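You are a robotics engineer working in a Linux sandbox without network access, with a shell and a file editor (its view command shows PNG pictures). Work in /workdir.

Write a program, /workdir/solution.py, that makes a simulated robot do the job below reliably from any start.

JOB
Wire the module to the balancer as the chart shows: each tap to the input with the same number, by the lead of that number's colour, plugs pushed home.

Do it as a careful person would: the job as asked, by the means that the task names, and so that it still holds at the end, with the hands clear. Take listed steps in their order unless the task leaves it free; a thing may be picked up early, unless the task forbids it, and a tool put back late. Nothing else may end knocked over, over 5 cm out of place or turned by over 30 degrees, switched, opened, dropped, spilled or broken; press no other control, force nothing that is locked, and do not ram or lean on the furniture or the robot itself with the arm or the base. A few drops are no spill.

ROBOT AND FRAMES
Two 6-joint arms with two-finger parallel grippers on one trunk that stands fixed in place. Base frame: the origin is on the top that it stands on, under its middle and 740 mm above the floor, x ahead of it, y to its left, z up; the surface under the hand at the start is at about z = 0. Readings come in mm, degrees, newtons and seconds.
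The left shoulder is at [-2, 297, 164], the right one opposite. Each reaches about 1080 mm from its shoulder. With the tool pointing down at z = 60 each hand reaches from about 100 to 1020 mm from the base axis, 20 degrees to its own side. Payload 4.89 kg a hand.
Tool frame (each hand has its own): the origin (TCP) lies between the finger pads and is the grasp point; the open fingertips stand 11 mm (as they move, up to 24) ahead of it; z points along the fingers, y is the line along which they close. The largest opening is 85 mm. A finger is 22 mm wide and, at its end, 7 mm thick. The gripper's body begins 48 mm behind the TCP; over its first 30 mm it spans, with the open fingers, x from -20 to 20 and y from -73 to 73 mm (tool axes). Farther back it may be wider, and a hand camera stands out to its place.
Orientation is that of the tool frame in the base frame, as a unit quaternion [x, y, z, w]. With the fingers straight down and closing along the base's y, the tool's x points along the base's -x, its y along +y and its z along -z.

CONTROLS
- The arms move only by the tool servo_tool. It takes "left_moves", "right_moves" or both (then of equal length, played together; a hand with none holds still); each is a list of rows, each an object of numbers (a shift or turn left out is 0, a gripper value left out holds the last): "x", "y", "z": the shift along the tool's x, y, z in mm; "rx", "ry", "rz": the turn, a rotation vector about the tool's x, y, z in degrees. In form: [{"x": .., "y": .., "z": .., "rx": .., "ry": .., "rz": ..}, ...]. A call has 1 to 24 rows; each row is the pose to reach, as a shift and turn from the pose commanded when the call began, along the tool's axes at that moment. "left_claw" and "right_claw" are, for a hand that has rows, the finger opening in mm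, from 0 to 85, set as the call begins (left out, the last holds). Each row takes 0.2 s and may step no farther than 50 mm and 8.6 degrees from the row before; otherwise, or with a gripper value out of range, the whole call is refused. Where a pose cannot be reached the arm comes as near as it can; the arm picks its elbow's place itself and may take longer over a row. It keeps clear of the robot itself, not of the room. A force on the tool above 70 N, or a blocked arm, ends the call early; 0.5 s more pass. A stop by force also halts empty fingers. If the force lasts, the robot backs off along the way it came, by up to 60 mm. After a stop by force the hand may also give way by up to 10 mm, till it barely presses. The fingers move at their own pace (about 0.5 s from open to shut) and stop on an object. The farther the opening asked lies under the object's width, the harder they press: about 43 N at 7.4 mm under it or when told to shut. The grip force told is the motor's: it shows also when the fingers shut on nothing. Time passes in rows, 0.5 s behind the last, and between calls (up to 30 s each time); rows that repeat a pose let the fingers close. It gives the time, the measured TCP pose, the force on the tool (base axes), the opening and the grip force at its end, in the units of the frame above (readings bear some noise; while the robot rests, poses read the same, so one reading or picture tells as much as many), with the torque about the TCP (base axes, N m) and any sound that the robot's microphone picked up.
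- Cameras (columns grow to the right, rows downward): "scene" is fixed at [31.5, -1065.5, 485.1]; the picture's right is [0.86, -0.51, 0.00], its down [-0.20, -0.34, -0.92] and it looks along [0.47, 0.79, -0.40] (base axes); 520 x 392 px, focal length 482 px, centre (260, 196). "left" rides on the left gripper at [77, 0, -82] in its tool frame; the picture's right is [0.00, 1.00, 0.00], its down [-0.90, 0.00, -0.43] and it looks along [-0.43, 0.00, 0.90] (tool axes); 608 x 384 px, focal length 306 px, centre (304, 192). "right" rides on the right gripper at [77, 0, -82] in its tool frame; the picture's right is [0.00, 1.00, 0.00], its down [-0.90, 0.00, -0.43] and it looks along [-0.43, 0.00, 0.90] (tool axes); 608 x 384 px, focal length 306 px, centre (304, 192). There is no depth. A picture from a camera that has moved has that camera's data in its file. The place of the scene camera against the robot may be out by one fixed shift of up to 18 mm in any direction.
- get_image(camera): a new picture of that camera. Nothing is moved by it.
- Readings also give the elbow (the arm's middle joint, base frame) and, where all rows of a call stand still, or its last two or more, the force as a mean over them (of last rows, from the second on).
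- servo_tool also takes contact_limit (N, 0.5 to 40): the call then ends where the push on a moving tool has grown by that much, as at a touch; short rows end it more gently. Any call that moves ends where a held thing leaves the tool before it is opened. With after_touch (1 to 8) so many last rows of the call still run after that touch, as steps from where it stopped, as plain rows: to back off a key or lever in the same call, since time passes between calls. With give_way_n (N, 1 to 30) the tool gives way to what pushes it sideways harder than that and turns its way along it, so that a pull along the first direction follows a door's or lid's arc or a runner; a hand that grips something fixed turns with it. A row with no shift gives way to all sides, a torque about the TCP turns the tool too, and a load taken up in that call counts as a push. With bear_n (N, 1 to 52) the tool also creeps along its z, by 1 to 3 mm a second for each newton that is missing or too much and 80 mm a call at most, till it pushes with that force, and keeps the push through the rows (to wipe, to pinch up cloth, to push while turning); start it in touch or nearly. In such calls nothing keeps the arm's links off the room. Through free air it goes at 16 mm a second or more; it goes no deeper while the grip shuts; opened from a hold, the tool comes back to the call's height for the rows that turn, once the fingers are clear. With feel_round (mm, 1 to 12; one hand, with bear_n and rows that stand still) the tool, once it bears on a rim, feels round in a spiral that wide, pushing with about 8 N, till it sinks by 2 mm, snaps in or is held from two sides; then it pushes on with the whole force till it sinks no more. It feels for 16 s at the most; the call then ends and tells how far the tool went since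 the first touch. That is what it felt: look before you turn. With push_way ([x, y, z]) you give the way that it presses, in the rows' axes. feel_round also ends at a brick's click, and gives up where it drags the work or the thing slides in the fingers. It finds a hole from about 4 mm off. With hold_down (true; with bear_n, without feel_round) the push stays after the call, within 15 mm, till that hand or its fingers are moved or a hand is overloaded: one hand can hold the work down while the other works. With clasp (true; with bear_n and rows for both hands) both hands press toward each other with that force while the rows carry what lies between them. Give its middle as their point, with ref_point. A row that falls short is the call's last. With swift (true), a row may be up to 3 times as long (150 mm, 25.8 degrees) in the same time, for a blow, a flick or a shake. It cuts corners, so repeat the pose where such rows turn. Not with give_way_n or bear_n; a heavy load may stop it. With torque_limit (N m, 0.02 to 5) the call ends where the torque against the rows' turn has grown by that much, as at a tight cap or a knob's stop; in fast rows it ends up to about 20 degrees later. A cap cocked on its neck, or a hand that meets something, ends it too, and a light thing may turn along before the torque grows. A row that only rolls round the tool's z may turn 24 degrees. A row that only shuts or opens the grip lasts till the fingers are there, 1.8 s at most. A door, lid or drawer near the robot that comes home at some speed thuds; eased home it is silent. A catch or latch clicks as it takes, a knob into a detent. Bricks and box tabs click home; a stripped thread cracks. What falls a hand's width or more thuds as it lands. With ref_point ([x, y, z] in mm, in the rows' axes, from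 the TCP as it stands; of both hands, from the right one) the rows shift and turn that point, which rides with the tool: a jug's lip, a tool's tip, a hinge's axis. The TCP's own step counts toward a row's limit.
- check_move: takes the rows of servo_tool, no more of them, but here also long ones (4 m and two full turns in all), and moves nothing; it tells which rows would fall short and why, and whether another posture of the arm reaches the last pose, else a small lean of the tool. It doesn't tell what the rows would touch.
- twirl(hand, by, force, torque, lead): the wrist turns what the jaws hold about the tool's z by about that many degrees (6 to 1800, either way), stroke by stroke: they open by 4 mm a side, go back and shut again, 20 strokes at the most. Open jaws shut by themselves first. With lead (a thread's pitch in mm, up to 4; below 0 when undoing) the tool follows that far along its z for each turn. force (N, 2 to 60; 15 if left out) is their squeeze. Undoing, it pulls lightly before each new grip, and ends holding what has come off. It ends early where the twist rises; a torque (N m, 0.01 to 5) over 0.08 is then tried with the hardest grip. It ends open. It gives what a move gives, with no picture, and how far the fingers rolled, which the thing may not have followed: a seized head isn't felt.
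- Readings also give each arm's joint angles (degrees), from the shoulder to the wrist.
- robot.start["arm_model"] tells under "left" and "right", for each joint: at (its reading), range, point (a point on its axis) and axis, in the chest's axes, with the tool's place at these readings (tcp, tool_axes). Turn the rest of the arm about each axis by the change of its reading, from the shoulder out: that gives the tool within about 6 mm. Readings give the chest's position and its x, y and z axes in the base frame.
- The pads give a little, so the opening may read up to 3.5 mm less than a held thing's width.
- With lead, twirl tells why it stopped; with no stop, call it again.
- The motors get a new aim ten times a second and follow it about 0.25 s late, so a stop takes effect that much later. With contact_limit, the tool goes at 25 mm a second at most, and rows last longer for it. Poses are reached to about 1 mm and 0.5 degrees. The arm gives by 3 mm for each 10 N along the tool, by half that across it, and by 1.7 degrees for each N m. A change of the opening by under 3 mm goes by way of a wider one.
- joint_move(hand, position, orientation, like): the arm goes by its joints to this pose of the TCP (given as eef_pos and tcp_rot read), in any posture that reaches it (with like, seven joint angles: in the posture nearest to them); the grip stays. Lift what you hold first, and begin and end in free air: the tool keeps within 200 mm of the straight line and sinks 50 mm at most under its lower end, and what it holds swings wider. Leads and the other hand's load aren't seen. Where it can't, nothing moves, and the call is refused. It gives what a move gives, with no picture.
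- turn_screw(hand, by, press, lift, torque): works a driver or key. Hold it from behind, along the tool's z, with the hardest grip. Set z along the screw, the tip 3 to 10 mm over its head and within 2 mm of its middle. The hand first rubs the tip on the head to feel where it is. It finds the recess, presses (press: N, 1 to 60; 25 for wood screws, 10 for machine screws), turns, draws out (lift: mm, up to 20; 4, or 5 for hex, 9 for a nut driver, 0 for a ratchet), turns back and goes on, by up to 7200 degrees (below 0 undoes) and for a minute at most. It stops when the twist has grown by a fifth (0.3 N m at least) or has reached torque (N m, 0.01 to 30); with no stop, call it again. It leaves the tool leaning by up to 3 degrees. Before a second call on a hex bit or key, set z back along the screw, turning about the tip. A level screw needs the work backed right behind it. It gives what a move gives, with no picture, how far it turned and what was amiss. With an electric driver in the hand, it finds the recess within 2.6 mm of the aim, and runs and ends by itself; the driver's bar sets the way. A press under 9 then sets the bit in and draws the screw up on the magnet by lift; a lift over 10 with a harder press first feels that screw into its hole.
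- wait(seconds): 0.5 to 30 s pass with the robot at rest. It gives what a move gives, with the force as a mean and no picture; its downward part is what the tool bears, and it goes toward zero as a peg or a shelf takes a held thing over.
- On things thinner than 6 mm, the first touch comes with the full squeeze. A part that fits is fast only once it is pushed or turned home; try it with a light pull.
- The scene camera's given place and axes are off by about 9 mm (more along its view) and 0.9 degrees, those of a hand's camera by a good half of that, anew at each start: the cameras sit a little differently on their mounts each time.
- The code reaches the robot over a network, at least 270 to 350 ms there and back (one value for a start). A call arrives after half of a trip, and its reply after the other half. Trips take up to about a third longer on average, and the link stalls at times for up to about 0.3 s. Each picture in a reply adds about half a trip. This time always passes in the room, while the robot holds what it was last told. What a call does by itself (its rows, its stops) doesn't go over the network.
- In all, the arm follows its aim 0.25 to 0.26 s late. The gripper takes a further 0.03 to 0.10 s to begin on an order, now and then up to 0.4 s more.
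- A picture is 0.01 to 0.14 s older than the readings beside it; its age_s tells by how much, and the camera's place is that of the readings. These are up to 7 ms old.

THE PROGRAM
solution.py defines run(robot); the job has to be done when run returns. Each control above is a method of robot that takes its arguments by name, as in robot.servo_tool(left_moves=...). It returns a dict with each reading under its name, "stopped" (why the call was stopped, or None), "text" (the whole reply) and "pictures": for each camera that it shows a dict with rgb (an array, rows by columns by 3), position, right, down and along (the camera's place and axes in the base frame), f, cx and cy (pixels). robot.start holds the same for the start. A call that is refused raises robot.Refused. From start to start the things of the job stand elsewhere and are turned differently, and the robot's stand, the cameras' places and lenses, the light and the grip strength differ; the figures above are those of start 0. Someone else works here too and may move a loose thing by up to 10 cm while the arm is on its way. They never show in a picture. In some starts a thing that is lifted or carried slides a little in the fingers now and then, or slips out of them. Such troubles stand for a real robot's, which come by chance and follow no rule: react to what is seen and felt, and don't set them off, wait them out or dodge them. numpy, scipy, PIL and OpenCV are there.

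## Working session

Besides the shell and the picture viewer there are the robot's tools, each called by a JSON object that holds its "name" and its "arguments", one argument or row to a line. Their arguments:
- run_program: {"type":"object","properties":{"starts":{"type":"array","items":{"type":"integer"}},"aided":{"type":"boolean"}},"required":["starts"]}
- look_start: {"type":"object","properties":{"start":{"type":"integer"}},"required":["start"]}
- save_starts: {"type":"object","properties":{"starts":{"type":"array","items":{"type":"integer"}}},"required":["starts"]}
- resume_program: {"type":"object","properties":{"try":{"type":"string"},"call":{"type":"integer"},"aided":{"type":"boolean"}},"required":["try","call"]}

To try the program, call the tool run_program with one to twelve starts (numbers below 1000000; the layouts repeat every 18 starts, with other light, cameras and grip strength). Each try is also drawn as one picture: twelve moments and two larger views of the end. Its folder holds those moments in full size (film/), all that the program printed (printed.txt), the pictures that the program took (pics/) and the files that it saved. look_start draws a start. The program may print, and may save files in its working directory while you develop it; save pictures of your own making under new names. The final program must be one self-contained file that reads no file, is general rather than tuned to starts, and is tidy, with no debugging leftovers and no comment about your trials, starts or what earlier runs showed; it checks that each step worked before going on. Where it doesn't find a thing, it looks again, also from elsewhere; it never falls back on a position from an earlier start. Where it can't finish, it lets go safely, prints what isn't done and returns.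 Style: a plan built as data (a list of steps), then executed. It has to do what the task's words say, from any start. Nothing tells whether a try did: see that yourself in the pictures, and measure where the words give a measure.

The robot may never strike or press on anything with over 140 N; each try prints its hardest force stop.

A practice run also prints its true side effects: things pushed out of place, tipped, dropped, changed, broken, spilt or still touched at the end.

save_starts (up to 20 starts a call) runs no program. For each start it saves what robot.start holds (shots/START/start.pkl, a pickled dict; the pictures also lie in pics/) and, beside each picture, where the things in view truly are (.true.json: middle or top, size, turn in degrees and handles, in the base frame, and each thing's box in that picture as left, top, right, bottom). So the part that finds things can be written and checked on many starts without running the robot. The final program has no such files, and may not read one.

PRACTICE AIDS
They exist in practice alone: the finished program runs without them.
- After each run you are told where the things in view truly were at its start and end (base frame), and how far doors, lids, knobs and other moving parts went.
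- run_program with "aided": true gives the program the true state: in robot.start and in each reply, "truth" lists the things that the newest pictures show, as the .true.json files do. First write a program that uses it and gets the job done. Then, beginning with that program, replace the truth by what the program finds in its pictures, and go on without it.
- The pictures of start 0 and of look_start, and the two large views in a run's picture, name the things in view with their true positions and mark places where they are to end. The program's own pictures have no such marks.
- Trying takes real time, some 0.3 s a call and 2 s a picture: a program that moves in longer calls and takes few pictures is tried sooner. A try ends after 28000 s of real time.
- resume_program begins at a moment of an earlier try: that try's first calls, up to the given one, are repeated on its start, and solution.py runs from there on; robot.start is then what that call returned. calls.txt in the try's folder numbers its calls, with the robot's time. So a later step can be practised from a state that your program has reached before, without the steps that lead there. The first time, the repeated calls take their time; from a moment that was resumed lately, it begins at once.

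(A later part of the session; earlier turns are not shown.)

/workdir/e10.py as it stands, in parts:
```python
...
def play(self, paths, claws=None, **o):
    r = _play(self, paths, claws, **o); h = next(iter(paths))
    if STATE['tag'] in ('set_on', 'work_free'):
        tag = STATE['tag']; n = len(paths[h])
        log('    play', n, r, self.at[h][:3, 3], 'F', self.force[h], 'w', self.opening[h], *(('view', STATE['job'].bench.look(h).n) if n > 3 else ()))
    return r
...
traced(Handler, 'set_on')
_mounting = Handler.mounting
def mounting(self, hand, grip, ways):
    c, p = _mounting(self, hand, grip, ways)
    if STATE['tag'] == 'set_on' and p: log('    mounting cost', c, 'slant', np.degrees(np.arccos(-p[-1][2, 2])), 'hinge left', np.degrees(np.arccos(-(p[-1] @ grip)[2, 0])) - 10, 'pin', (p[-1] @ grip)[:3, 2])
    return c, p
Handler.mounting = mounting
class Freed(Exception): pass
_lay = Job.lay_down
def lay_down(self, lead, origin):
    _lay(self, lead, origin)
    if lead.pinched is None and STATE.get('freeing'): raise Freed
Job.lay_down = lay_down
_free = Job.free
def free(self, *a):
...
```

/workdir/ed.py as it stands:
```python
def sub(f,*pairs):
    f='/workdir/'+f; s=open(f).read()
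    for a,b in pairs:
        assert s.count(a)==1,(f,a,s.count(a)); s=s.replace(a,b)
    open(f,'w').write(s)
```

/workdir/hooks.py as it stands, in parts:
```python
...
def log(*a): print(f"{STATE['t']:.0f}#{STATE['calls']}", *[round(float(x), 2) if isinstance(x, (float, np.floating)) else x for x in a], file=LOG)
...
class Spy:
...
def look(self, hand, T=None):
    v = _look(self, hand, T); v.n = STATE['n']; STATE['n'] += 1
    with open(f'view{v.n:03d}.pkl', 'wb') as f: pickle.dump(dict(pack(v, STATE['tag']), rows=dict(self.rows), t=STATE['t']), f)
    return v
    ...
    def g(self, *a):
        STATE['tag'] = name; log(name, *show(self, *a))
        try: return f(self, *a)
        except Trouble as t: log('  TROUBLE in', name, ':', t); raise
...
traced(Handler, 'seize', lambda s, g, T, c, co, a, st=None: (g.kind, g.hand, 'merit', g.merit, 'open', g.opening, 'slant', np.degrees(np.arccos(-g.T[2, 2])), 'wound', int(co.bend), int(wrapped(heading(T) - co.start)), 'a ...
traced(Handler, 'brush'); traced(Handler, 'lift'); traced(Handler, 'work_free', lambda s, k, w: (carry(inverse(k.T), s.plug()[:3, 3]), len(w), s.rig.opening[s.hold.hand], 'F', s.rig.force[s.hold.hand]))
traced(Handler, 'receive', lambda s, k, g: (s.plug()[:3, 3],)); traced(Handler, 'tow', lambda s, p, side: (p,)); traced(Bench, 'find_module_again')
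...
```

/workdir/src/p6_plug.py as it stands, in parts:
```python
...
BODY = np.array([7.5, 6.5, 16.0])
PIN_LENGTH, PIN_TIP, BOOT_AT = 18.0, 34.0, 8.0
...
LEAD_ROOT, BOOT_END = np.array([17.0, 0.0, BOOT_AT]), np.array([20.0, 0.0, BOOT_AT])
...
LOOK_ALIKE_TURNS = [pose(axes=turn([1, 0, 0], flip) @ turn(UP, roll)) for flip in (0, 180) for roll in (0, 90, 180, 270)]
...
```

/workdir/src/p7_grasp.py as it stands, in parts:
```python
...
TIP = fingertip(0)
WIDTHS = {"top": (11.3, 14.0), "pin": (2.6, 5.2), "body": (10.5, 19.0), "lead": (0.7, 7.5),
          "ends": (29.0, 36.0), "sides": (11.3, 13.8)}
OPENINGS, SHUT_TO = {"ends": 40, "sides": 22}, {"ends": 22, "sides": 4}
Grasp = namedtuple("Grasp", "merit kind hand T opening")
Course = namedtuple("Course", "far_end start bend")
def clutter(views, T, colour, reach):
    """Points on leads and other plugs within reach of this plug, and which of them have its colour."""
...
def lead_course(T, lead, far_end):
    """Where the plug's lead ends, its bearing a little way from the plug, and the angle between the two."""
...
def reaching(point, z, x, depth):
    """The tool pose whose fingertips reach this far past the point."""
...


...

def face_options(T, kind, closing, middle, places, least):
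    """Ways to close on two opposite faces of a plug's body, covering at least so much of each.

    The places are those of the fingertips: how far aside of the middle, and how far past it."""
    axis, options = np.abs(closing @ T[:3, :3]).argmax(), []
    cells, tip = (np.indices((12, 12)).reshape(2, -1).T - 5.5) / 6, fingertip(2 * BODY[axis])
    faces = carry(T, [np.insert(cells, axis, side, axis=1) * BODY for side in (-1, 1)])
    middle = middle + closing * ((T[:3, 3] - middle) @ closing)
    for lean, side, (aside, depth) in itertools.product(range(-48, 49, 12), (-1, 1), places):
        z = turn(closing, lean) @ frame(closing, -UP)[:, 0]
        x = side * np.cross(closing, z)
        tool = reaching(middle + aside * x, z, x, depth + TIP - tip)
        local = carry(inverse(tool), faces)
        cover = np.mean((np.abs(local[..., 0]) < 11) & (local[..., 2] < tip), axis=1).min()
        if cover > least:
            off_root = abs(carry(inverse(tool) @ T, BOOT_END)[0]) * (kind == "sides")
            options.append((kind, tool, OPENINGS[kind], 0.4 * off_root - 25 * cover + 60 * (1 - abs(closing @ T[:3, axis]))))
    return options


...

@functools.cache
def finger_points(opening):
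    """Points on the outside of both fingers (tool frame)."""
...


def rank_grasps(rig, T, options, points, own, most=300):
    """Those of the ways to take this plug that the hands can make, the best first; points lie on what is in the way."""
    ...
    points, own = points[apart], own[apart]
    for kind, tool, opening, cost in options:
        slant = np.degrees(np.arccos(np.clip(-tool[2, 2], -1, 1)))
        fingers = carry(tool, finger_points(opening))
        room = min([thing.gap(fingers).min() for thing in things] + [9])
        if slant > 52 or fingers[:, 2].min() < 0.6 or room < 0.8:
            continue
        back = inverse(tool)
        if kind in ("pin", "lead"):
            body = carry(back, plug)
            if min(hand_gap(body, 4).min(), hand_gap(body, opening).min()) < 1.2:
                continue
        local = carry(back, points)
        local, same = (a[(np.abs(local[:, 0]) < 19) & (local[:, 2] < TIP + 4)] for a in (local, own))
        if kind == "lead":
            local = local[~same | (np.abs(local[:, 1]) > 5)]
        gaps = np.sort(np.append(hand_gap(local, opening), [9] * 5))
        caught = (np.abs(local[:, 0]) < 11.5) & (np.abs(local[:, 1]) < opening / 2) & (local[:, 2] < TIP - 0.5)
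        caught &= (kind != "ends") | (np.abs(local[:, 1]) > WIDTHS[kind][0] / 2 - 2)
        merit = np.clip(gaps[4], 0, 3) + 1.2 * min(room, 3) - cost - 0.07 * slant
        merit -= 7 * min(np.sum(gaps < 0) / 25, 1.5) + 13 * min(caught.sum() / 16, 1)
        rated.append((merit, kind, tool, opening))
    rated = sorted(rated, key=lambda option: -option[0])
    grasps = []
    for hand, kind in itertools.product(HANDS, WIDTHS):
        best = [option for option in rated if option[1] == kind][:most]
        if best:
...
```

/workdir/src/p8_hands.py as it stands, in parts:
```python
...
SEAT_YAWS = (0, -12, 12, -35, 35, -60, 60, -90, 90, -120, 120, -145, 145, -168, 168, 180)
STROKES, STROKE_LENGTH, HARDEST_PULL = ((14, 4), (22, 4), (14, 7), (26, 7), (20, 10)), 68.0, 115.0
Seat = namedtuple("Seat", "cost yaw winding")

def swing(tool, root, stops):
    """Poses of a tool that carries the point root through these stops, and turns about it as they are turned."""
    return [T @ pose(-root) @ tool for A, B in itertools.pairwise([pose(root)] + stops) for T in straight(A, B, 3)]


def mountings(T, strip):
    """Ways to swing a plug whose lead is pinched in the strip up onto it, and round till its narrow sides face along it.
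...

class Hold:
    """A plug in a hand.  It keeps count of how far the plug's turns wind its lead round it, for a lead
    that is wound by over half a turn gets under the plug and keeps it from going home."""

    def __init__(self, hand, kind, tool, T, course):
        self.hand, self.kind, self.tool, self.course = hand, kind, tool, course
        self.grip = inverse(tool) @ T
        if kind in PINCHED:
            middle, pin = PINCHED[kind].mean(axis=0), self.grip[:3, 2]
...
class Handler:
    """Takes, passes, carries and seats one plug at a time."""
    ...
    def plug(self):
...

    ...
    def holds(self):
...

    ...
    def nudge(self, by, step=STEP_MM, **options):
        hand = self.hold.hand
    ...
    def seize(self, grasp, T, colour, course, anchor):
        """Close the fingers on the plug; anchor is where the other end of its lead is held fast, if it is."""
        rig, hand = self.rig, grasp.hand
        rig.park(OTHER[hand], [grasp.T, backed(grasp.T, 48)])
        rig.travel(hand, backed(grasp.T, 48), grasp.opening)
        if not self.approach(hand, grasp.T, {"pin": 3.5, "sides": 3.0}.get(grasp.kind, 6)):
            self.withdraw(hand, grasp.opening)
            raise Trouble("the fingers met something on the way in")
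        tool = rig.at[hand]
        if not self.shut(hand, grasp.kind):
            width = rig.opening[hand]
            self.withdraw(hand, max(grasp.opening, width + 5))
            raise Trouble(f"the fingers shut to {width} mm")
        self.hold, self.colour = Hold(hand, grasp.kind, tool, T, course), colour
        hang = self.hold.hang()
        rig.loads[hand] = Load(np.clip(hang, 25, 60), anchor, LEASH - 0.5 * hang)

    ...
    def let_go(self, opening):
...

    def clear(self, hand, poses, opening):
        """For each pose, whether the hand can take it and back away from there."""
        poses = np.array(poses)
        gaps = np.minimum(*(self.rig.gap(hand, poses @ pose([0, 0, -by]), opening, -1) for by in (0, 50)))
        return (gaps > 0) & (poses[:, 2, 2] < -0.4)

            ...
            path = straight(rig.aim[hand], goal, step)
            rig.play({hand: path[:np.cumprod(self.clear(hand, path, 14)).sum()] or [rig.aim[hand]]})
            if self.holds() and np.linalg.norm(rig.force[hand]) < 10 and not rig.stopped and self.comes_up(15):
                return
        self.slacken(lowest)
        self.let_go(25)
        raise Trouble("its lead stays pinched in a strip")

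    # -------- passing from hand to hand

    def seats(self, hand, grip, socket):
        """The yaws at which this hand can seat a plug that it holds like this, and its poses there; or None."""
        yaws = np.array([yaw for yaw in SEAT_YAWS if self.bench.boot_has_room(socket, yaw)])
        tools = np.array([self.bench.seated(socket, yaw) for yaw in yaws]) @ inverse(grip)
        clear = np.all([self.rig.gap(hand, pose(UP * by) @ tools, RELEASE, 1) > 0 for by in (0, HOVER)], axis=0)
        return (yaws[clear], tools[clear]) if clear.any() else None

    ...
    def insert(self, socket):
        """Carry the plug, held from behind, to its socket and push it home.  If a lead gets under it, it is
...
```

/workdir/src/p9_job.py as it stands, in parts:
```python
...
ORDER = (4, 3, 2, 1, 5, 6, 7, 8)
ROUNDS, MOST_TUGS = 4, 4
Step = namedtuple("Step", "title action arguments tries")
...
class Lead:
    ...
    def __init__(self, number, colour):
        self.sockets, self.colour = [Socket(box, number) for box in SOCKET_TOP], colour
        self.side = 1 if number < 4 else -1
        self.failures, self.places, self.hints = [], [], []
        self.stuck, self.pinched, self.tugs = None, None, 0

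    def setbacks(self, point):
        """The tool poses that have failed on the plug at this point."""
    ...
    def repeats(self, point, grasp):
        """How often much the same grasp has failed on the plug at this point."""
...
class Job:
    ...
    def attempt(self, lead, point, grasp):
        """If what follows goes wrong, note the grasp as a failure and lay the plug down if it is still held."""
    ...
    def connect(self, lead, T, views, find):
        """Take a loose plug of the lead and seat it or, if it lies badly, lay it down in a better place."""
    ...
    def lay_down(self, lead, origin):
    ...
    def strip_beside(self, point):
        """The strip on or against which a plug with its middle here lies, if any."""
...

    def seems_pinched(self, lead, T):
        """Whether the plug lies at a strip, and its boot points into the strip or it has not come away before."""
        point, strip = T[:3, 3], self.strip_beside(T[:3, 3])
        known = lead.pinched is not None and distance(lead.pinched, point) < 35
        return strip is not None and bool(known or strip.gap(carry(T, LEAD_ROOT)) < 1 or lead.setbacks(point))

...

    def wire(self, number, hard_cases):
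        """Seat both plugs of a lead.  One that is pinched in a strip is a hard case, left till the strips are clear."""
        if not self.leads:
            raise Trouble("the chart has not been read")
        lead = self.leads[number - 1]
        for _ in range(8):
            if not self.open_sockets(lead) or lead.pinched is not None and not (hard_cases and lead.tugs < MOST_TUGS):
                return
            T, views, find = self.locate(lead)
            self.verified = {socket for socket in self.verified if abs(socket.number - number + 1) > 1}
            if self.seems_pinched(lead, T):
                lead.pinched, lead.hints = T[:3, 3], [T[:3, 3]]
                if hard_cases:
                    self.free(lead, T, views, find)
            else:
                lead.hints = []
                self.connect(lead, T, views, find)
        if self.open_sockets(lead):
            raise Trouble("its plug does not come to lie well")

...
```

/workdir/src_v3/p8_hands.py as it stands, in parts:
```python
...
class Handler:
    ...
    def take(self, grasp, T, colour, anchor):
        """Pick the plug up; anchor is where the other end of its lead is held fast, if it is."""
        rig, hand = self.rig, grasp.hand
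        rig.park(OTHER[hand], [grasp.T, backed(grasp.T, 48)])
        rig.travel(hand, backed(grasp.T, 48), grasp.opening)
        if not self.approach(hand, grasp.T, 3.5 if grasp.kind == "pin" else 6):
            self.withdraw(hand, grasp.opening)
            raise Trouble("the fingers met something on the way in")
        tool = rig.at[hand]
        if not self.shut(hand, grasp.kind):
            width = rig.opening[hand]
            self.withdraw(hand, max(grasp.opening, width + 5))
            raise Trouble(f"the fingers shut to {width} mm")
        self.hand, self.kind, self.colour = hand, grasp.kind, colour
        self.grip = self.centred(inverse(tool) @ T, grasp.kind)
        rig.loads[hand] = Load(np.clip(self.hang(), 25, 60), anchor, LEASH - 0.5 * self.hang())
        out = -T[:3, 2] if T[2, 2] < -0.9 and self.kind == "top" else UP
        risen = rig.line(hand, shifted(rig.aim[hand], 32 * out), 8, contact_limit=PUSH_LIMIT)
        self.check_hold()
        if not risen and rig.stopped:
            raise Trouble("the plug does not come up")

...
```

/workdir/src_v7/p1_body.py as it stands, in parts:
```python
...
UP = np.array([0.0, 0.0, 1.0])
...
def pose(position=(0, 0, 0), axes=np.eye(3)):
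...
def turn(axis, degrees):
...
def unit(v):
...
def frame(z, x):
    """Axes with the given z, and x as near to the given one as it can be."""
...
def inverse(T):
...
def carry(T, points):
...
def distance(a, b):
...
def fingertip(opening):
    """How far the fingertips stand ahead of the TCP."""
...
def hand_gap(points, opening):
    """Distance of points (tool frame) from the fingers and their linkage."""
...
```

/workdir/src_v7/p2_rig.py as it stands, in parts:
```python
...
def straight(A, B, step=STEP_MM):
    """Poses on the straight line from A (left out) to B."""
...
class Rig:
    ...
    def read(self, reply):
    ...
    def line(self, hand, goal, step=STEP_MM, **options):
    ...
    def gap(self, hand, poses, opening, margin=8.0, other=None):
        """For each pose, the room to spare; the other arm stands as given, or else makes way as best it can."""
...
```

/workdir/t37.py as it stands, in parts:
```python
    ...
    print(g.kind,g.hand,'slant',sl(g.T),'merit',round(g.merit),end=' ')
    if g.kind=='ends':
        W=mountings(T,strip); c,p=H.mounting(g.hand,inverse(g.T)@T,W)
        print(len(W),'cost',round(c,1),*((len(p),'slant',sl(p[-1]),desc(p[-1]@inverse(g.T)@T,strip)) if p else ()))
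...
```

```bash
cd /workdir; echo 031 > cur; for s in 1 19 37 3 21 5 23 41 9; do echo "== $s"; grep " fit \|pull\|slack\|FREE\|PRINT\|not clear\|seize" runs/031_start$s/log.txt | sed 's/wound.*//; s/ q .* pin z/ pin z/; s/\[[0-9, ]*\]//' | cut -c1-170 | sed -n 1,22p; done
```

```text
== 1
61#39   fit green  [ 395.2 -323.8   15.4] pin z -0.43 boot z 0.24 root -4.09
61#39 seize ends right merit -4.09 open 40 slant 43.0 
87#53     pull (0, 0, 1) 24:9 27:15 33:1 F [-0.4  0.2  0.3] w 21.9 view 19
105#66   fit green  [ 394.7 -329.4   24.7] pin z -0.72 boot z -0.06 root -1.54
105#66 seize ends right merit 7.9 open 40 slant 50.79 
133#80     pull (0, 0, 1) 23:13 25:21 26:24 39:1 F [ 0.9 -0.1 -0.5] w 22.2 view 25
154#93   fit green  [ 394.  -321.1   26.4] pin z -0.58 boot z -0.26 root -0.58
154#93 seize ends right merit 10.19 open 40 slant 35.33 
182#108     pull (0, 0, 1) 25:18 27:24 29:28 32:27 36:2 F [-0.3  2.1  0.4] w 25.2 view 31
204#121   fit green  [ 395.5 -317.4   28. ] pin z -0.31 boot z -0.39 root 0.07
204#121 seize ends right merit 11.38 open 40 slant 18.23 
231#135     pull (0, 0, 1) 25:14 27:20 33:24 42:2 F [-0.8 -1.6  0. ] w 22.6 view 37
253#148   fit green  [ 394.7 -331.5   26.7] pin z -0.62 boot z 0.02 root -1.86
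253#148 seize ends right merit -7.33 open 40 slant 50.61 
275#156 PRINT dev time limit
== 19
57#39   fit green  [ 394.6 -324.7   14.8] pin z -0.4 boot z 0.27 root -3.93
57#39 seize ends right merit -3.95 open 40 slant 42.03 
92#60   fit green  [ 393.3 -328.4   18. ] pin z -0.52 boot z 0.18 root -2.23
92#60 seize ends left merit 8.09 open 40 slant 38.57 
125#77     pull (1, 0, 0.8) 24:8 28:13 38:1 F [0.1 0.2 0.6] w 21.9 view 24
148#91   fit green  [ 393.1 -329.1   19. ] pin z -0.54 boot z 0.19 root -1.83
148#91 seize ends right merit 10.03 open 40 slant 21.37 
178#103     pull (1, 0, 0.8) 29:3 F [-3.2 -0.   1.4] w 22.4 view 30
196#116   fit green  [ 393.1 -329.4   18.6] pin z -0.52 boot z 0.08 root -2.06
196#116 seize ends right merit 9.68 open 40 slant 20.72 
236#139   fit green  [ 393.3 -329.5   19.2] pin z -0.54 boot z 0.16 root -1.92
236#139 seize ends left merit 4.65 open 40 slant 50.41 
271#153 PRINT dev time limit
== 37
58#39   fit green  [ 395.7 -324.3   14.9] pin z -0.42 boot z 0.25 root -3.87
58#39 seize ends right merit -6.02 open 40 slant 17.62 
83#48     not clear
88#52     pull (0, 1, 1) 24:10 26:15 38:1 F [0.5 0.1 0.7] w 21.5 view 19
108#65   fit green  [ 397.2 -316.8   25.4] pin z -0.75 boot z -0.27 root -1.25
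113#67   fit green  [ 397.7 -316.3   25.9] pin z -0.75 boot z -0.27 root -1.36
113#67 seize ends right merit 9.52 open 40 slant 49.69 
146#87     pull (0, 1, 1) 24:21 30:25 32:27 34:29 36:31 39:34 43:27 46:25 55:1 F [-1.  -0.  -0.1] w 21.8 view 26
166#100   fit green  [ 396.5 -313.2   19.4] pin z 0.4 boot z -0.24 root -0.49
166#100 seize ends right merit -9.45 open 40 slant 42.16 
178#105   TROUBLE in seize : the fingers met something on the way in
178#105 PRINT wire lead: the fingers met something on the way in
194#116   fit green  [ 396.4 -313.1   19.5] pin z 0.4 boot z -0.17 root -0.82
194#116 PRINT wire lead: its plug cannot be taken where it lies
216#126   fit green  [ 304.1 -188.3    5.5] pin z 0.02 boot z 0.02 root 79.72
216#126 seize pin left merit -3.25 open 17 slant 12.08 
235#135   TROUBLE in seize : the fingers shut to 0.0 mm
235#135 PRINT wire lead: the fingers shut to 0.0 mm
255#147   fit green  [ 302.4 -184.3    5.5] pin z 0.03 boot z 0.03 root 81.25
255#147 seize body right merit -6.05 open 25 slant 1.48 
272#154 PRINT dev time limit
== 3
61#40   fit yellow  [ 225.9 -249.2   10.6] pin z 0.28 boot z 0.27 root -0.46
66#42   fit yellow  [ 225.6 -248.9   11. ] pin z 0.27 boot z 0.25 root -0.35
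66#42 seize ends right merit -11.07 open 40 slant 15.91 
108#67     pull (0, 0, 1) 25:11 28:18 34:10 42:1 48:1 53:0 57:1 62:1 68:1 71:1 78:1 F [-0.  -0.1 -0.5] w 32.0 view 20
108#67     FREE
127#71 RESULT yellow FREED
144#82   fit white  [ 449.2 -327.7   10. ] pin z 0.1 boot z 0.35 root -6.13
144#82 seize ends right merit 3.5 open 40 slant 5.65 
180#104     pull (0, 0, 1) 34:1 32:1 37:1 41:1 47:1 51:1 56:1 61:1 67:1 72:1 77:0 F [-0.3  0.   0.3] w 31.9 view 26
180#104     FREE
192#108 RESULT white FREED
== 21
64#40   fit yellow  [ 226.  -249.5   11.2] pin z 0.27 boot z 0.26 root -0.3
64#40 seize ends right merit -12.69 open 40 slant 15.88 
83#47 PRINT wire lead: the plug slipped in the right hand
108#61   fit yellow  [ 225.4 -250.5   11.4] pin z 0.36 boot z 0.14 root -0.22
108#61 seize ends left merit -1.44 open 40 slant 24.04 
136#74     pull (1, 0, 0.8) 24:11 33:1 F [-0.1  0.4  0.5] w 22.4 view 24
164#90   fit yellow  [ 223.9 -251.7   13.5] pin z 0.48 boot z 0.1 root -0.14
164#90 seize ends right merit -1.52 open 40 slant 30.85 
184#99   TROUBLE in seize : the fingers shut to 22.9 mm
184#99 PRINT wire lead: the fingers shut to 22.9 mm
201#110   fit yellow  [ 224.3 -252.    13.4] pin z 0.44 boot z 0.1 root -0.36
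204#112   fit yellow  [ 224.3 -251.8   13.6] pin z 0.43 boot z 0.1 root -0.34
204#112 seize ends left merit 9.06 open 40 slant 28.2 
235#127     pull (1, 0, 0.8) 23:13 34:1 F [-0.5  0.6  0.1] w 22.4 view 36
262#143   fit yellow  [ 223.6 -252.    15.5] pin z 0.5 boot z -0.01 root -0.29
262#143 seize ends right merit -9.47 open 40 slant 45.5 
271#145 PRINT dev time limit
== 5
63#42   fit white  [ 177.8 -263.    11. ] pin z 0.11 boot z 0.37 root -2.72
67#44   fit white  [ 177.7 -262.9   10.6] pin z 0.12 boot z 0.25 root -3.33
74#46   fit white  [ 177.8 -262.8   10.5] pin z 0.13 boot z 0.2 root -3.57
74#46 seize ends left merit 8.78 open 40 slant 14.03 
100#57     pull (0, 0, 1) 21:25 33:0 F [-0.4 -0.  -0.3] w 22.0 view 22
137#75   fit white  [ 177.3 -261.1   12.8] pin z 0.37 boot z 0.04 root -2.44
137#75 seize ends right merit -15.5 open 40 slant 21.83 
165#88     pull (0, 0, 1) 24:14 30:1 F [-0.5  0.2  0.7] w 21.5 view 28
195#103   fit white  [ 177.  -261.    13.3] pin z 0.38 boot z 0.08 root -2.06
195#103 seize ends left merit -18.86 open 40 slant 22.47 
220#115     pull (0, 0, 1) 29:0 F [ 0.3 -0.3 -0.2] w 21.7 view 34
260#133   fit white  [ 177.2 -260.9   14.2] pin z 0.32 boot z 0.05 root -2.43
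260#133 seize ends right merit -3.58 open 40 slant 21.85 
272#136 PRINT dev time limit
== 23
71#43   fit white  [ 176.9 -262.6   10.9] pin z 0.1 boot z 0.24 root -3.6
71#43 seize ends left merit -2.81 open 40 slant 13.34 
120#68   fit white  [ 176.4 -261.8   11.5] pin z 0.25 boot z 0.19 root -2.78
124#70   fit white  [ 176.4 -261.8   11.1] pin z 0.27 boot z 0.19 root -2.79
124#70 seize ends right merit -3.39 open 40 slant 15.55 
153#84     pull (1, 0, 0.8) 24:11 32:1 F [ 0.2 -0.5  0.3] w 21.9 view 25
183#99   fit white  [ 177.  -261.3   11.9] pin z 0.35 boot z 0.15 root -3.1
183#99 seize ends left merit -18.89 open 40 slant 20.44 
214#116     pull (1, 0, 0.8) 24:11 32:1 F [ 0.9 -0.2  0.9] w 21.8 view 31
251#134   fit white  [ 176.8 -261.1   12.2] pin z 0.37 boot z 0.12 root -2.92
263#138   fit white  [ 176.9 -261.1   12.5] pin z 0.37 boot z 0.13 root -2.96
263#138 seize ends right merit -16.81 open 40 slant 21.51 
271#140 PRINT dev time limit
== 41
61#40   fit white  [ 178.3 -261.6   11.1] pin z 0.11 boot z 0.28 root -3.51
65#42   fit white  [ 178.2 -261.9   10.2] pin z 0.14 boot z 0.23 root -3.76
65#42 seize ends left merit -0.23 open 40 slant 14.31 
98#56     pull (0, 1, 1) 27:2 F [ 1.7  1.1 -1. ] w 22.7 view 20
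133#73   fit white  [ 195.1 -255.1   33.5] pin z 0.01 boot z 1.0 root 26.47
138#75   fit white  [ 194.9 -255.2   33.9] pin z -0.01 boot z -0.65 root -1.33
138#75 seize ends left merit 9.87 open 40 slant 0.73 
170#92     pull (0, 1, 1) 25:12 28:17 31:27 32:31 38:45 held 1 F [0.2 0.7 0.2] w 21.7 view 27
205#109   fit white  [ 194.5 -254.9   32.8] pin z 0.01 boot z 0.98 root 25.59
209#111   fit white  [ 194.4 -254.4   34.3] pin z -0.05 boot z -0.49 root 1.54
209#111 seize ends left merit 9.65 open 40 slant 36.1 
239#125     pull (0, 1, 1) 25:11 28:15 32:1 F [ 0.4 -0.   0.5] w 22.7 view 34
273#140 PRINT dev time limit
== 9
57#39   fit blue  [ 510.3 -426.2   12.7] pin z -0.11 boot z 0.08 root -7.04
57#39 seize ends right merit 3.83 open 40 slant 13.62 
91#62   fit blue  [ 509.9 -425.6   13.9] pin z -0.13 boot z 0.35 root -5.19
91#62 seize ends right merit 8.87 open 40 slant 48.42 
117#77     pull (0, 0, 1) 23:14 26:13 31:16 42:0 F [-0.   0.2  0.4] w 22.3 view 24
135#90   fit blue  [ 496.  -426.8   40.1] pin z -0.12 boot z -0.96 root -1.15
135#90 seize ends right merit 12.86 open 40 slant 7.14 
168#112     pull (0, 0, 1) 25:10 28:16 40:1 44:1 49:0 55:1 60:1 65:1 70:1 75:0 79:0 F [-0.2 -0.3 -0.3] w 31.9 view 30
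168#112     FREE
179#116 RESULT blue FREED
```

```bash
cd /workdir && cp -r src src_v8 && python3 - <<'E'
from ed import sub
s=open('src/p7_grasp.py').read()
a=s.index('def face_options'); b=s.index('@functools.cache\ndef finger_points')
s=s[:a]+'''def face_options(T, kind, places, least):
    """Ways to close on two opposite faces of a plug, covering at least these shares of them.

    The places are those of the fingertips: how far aside of the second face's middle, and how far past it."""
    faces, options = carry(T, FACES[kind]), []
    first, second = faces.mean(axis=1)
    square, tip = unit(second - first), fingertip(distance(first, second))
    for closing in (square, unit(square * [1, 1, 0.5]), turn(UP, -10) @ square, turn(UP, 10) @ square):
        middle = second + closing * ((first - second) @ closing) / 2
        for lean, side, (aside, depth) in itertools.product(range(-48, 49, 12), (-1, 1), places):
            z = turn(closing, lean) @ frame(closing, -UP)[:, 0]
            x = side * np.cross(closing, z)
            tool = reaching(middle + aside * x, z, x, depth + TIP - tip)
            local = carry(inverse(tool), faces)
            cover = np.mean((np.abs(local[..., 0]) < 11) & (local[..., 2] < tip), axis=1)
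            if all(cover > least) and carry(tool, finger_points(round(distance(first, second))))[:, 2].min() > 0:
                options.append((kind, tool, OPENINGS[kind], 90 * (1 - closing @ square) - 25 * min(*cover, 0.75)))
    return options


def freeing_options(T):
    """Ways to take a plug whose boot points into a strip: by its narrow sides, by its whole length, or by its body's ends."""
    return (face_options(T, "sides", list(itertools.product((0, -4, 4), (1, 4, 7, 10))), 0.42)
            + face_options(T, "length", list(itertools.product((0, -3.5, 3.5, -7, 7), (4, 7))), (0.4, 0.85))
            + face_options(T, "ends", [(aside, -2) for aside in (0, -4, 4, -7, 7)], 0.2))


'''+s[b:]
open('src/p7_grasp.py','w').write(s)
sub('src/p7_grasp.py',('''"ends": (29.0, 36.0), "sides": (11.3, 13.8)}
OPENINGS, SHUT_TO = {"ends": 40, "sides": 22}, {"ends": 22, "sides": 4}
''','''"sides": (11.3, 16.0), "length": (45.0, 52.0), "ends": (29.0, 36.0)}
OPENINGS, SHUT_TO = {"sides": 26, "length": 58, "ends": 40}, {"sides": 4, "length": 40, "ends": 22}
GRID = (np.indices((12, 12)).reshape(2, -1).T - 5.5) / 6
FACES = {kind: [np.insert(GRID, axis, side, axis=1) * BODY for side in (-1, 1)] for kind, axis in (("sides", 1), ("ends", 2))}
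FACES["length"] = [FACES["ends"][0], np.insert(4 * GRID, 2, PIN_TIP, axis=1)]
'''),
('''        if kind in ("pin", "lead"):
            body = carry(back, plug)
            if min(hand_gap(body, 4).min(), hand_gap(body, opening).min()) < 1.2:
                continue
''','''        widths = {"pin": (4, opening), "lead": (4, opening), "sides": (opening,)}.get(kind, ())
        if any(hand_gap(carry(back, plug), width).min() < 1.2 for width in widths):
            continue
'''),
('''(kind != "ends") | (np.abs(local[:, 1]) > WIDTHS[kind][0] / 2 - 2)''','''np.abs(local[:, 1]) > SHUT_TO.get(kind, 0) / 2 + 2 * (kind in ("length", "ends")) - 0.1'''))
s=open('src/p8_hands.py').read()
a=s.index('def swing('); b=s.index('class Hold:')
s=s[:a]+'''def mountings(T, kind, strip, twisted):
    """Ways to swing a plug whose lead is pinched in the strip round the end of its boot, till it stands above that.

    It may roll between the fingers, and is best twisted by so many degrees.
    Gives costs and paths, as if it did not roll; the cheapest first."""
    root, boot, hinge, ways = carry(T, BOOT_END), T[:3, 0], np.eye(3)[1 if kind == "sides" else 2], []
    goal = carry(strip.T, np.clip(carry(inverse(strip.T), root), [-14, -80, 6], [14, 80, 99]))
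    axis, angle = np.cross(boot, -UP), max(np.degrees(np.arccos(-boot[2])) - 10, 0)
    for twist, rolled in itertools.product(range(-90, 91, 45), (0, 0.25, 0.5, 0.75, 1, 1.25)):
        roll = -rolled * angle * (unit(axis) @ T[:3, :3] @ hinge)
        shares = [(k / 7 * (1 + 0.12 * rolled), 0) for k in range(1, 8)] + [(1, k / 4) for k in range(1, 5)]
        stops = [pose(goal, turn(axis, part * angle) @ turn(boot, share * twist)) @ pose(-root) @ T
                 @ pose(axes=turn(hinge, part * roll)) for part, share in shares]
        path = [T for A, B in itertools.pairwise([T] + stops) for T in straight(A, B, 3)]
        ways.append((0.03 * abs(abs(twist) - twisted) + 0.06 * abs(roll), np.array(path)))
    return sorted(ways, key=lambda way: way[0])


'''+s[b:]
a=s.index('    def clear(self'); b=s.index('    # -------- passing from hand')
s=s[:a]+'''    def mounting(self, hand, kind, grip, ways):
        """Of these ways to swing a plug, the first that the hand can follow with this grip: its cost and the hand's poses."""
        def clear(poses):
            gaps = [self.rig.gap(hand, moved, OPENINGS[kind], -1) for moved in (poses, poses @ pose([0, 0, -50]))]
            return (np.minimum(*gaps) > 0) & (poses[:, 2, 2] < -0.4)

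        ends = np.array([poses[-1] for _, poses in ways]) @ inverse(grip)
        for k in np.flatnonzero(clear(ends) & clear(pose(UP * PULL_LENGTH) @ ends))[:8]:
            path = ways[k][1] @ inverse(grip)
            if clear(path[2::2]).all():
                return ways[k][0], list(path)
        return 30.0, []

    def comes_up(self, limit):
        """Whether the held plug can be lifted with less than this force; if not it is put back."""
        rig, hand = self.rig, self.hold.hand
        start = rig.aim[hand]
        risen = self.nudge(UP * PULL_LENGTH, 2.2, contact_limit=limit) and np.linalg.norm(rig.force[hand]) < 7
        if self.holds() and not risen:
            rig.line(hand, start, 10)
        return risen and self.holds()

    def work_free(self, strip, twisted):
        """Draw the held plug's lead out of the strip that pinches it: straight up, with the plug above the pinch."""
        rig, hold = self.rig, self.hold
        ways = mountings(rig.aim[hold.hand] @ hold.grip, hold.kind, strip, twisted)
        path = self.mounting(hold.hand, hold.kind, hold.grip, ways)[1]
        rig.play({hold.hand: [rig.aim[hold.hand]] + path}, contact_limit=30)
        return self.holds() and self.comes_up(HARDEST_PULL)

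'''+s[b:]
open('src/p8_hands.py','w').write(s)
sub('src/p8_hands.py',("STROKES, STROKE_LENGTH, HARDEST_PULL = ((14, 4), (22, 4), (14, 7), (26, 7), (20, 10)), 68.0, 115.0","PULL_LENGTH, HARDEST_PULL = 50.0, 40.0"),
('{"pin": 3.5, "sides": 3.0}.get(grasp.kind, 6)','3.5 if grasp.kind == "pin" else 6'))
s=open('src/p9_job.py').read()
a=s.index('    def seems_pinched'); b=s.index('    def wire(')
s=s[:a]+'''    def pinched_pose(self, lead, T):
        """The plug's pose with its boot in a strip, if it seems to point there or the plug has not come away; or None."""
        strip = self.strip_beside(T[:3, 3])
        if strip is not None:
            for roll in LOOK_ALIKE_TURNS[:4 if len(lead.setbacks(T[:3, 3])) % 2 else 1]:
                if strip.gap(carry(T @ roll, BOOT_END)) < 1:
                    return T @ roll
        return None

    def freeing_grasp(self, lead, T, strip, points, own):
        """The firmest grasp with which the plug can be swung up onto the strip, or None."""
        best, ways = (-np.inf, None), {kind: mountings(T, kind, strip, lead.twist()) for kind in FACES}
        for grasp in rank_grasps(self.rig, T, freeing_options(T), points, own)[:120]:
            merit = grasp.merit - 5 * lead.repeats(T[:3, 3], grasp)
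            if merit - ways[grasp.kind][0][0] > best[0] + 0.5:
                merit -= self.handler.mounting(grasp.hand, grasp.kind, inverse(grasp.T) @ T, ways[grasp.kind])[0]
                best = max(best, (merit, grasp), key=lambda option: option[0])
        return best[1]

    def free(self, lead, T, views, find):
        """Try to work a pinched lead loose, and lay its plug down."""
        handler, point = self.handler, T[:3, 3]
        strip, (points, own) = self.strip_beside(point), clutter(views, T, lead.colour, 60)
        grasp = self.freeing_grasp(lead, T, strip, points, own)
        if grasp is None:
            return self.connect(lead, T, views, find)
        with self.attempt(lead, point, grasp):
            handler.seize(grasp, T, lead.colour, lead_course(T, points[own], find.mate), find.anchor)
            if handler.comes_up(7) or handler.holds() and handler.work_free(strip, lead.twist()):
                lead.pinched = False
                return self.lay_down(lead, point)
            handler.let_go(25)
            lead.failures.append((point, grasp.T))
            lead.tugs += 1

'''+s[b:]
open('src/p9_job.py','w').write(s)
sub('src/p9_job.py',("ROUNDS, MOST_TUGS = 4, 4","ROUNDS, MOST_TUGS = 4, 20"),
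("self.stuck, self.pinched, self.tugs = None, None, 0\n",'''self.stuck, self.pinched, self.tugs = None, False, 0

    def twist(self):
        """By how many degrees to twist its plug before the next tug, if it is pinched."""
        return 90 * (self.tugs % 3 == 2)
'''),
("lead.pinched is not None and not (hard","lead.pinched and not (hard"),
('''            if self.seems_pinched(lead, T):
                lead.pinched, lead.hints = T[:3, 3], [T[:3, 3]]
                if hard_cases:
                    self.free(lead, T, views, find)
            else:
                lead.hints = []
                self.connect(lead, T, views, find)
''','''            pinched = self.pinched_pose(lead, T)
            if pinched is None:
                lead.hints = []
                self.connect(lead, T, views, find)
            else:
                lead.pinched, lead.hints = True, [T[:3, 3]]
                if hard_cases:
                    self.free(lead, pinched, views, find)
'''))
sub('hooks.py',("(carry(inverse(k.T), s.plug()[:3, 3]), len(w), s.rig.opening","(carry(inverse(k.T), carry(s.plug(), BOOT_END)), w, s.rig.opening"))
s=open('e10.py').read()
a=s.index('_play = '); b=s.index('class Freed')
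s=s[:a]+'''_mounting = Handler.mounting
def mounting(self, hand, kind, grip, ways):
    c, p = _mounting(self, hand, kind, grip, ways)
    if STATE['tag'] == 'work_free' and p: log('    mounting cost', c, 'slant', np.degrees(np.arccos(-p[-1][2, 2])), 'hinge', np.degrees(np.arccos(-(p[-1] @ grip)[2, 0])) - 10)
    return c, p
Handler.mounting = mounting
_up2 = Handler.comes_up
def comes_up(self, f):
    h = self.hold.hand
    if f > 10: log('    mounted F', self.rig.force[h], 'w', self.rig.opening[h], 'z', self.rig.at[h][2, 3], 'view', STATE['job'].bench.look(h).n)
    return _up2(self, f)
Handler.comes_up = comes_up
'''+s[b:]
s=s.replace("if lead.pinched is None and STATE.get('freeing')","if not lead.pinched and STATE.get('freeing')")
open('e10.py','w').write(s)
sub('t37.py',("""    if g.kind=='ends':
        W=mountings(T,strip); c,p=H.mounting(g.hand,inverse(g.T)@T,W)""","""    if 1:
        W=mountings(T,g.kind,strip,0); c,p=H.mounting(g.hand,g.kind,inverse(g.T)@T,W)"""))
E
python3 t37.py; grep -n "snags.pkl" t3*.py | head -3
```

```text
17_start1 green 1.1s ends right slant 34 merit -5 30 cost 2.6 18 slant 27 roll 38 pin(out 0.39 up -0.08) y.along 0.30
17_start2 yellow 1.1s ends left slant 5 merit 9 30 cost 5.8 22 slant 30 roll 9 pin(out -0.87 up 0.13) y.along 0.21
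17_start3 white 1.1s length right slant 6 merit 23 30 cost 3.1 18 slant 53 roll 28 pin(out 0.11 up 0.02) y.along 0.07
17_start3 yellow 0.9s length right slant 17 merit 16 30 cost 2.7 18 slant 47 roll 35 pin(out -0.01 up 0.05) y.along 0.05
17_start5 white 0.8s length left slant 3 merit 12 30 cost 2.8 19 slant 47 roll 34 pin(out 0.07 up 0.02) y.along 0.03
17_start9 blue 3.2s length right slant 5 merit 3 30 cost 4.4 20 slant 25 roll 7 pin(out -0.15 up -0.02) y.along 0.03
15_start8 black 1.8s length left slant 19 merit 22 30 cost 2.2 18 slant 42 roll 44 pin(out 0.17 up -0.06) y.along 0.16
15_start12 green 5.0s length right slant 36 merit 21 30 cost 4.2 18 slant 60 roll 10 pin(out 0.34 up -0.01) y.along 0.05
t31.py:15:pickle.dump(out,open('snags.pkl','wb'))
t32.py:2:for name,colour,T,points,own,rows,ns in pickle.load(open('snags.pkl','rb')):
t33.py:3:S=pickle.load(open('snags.pkl','rb'))
```

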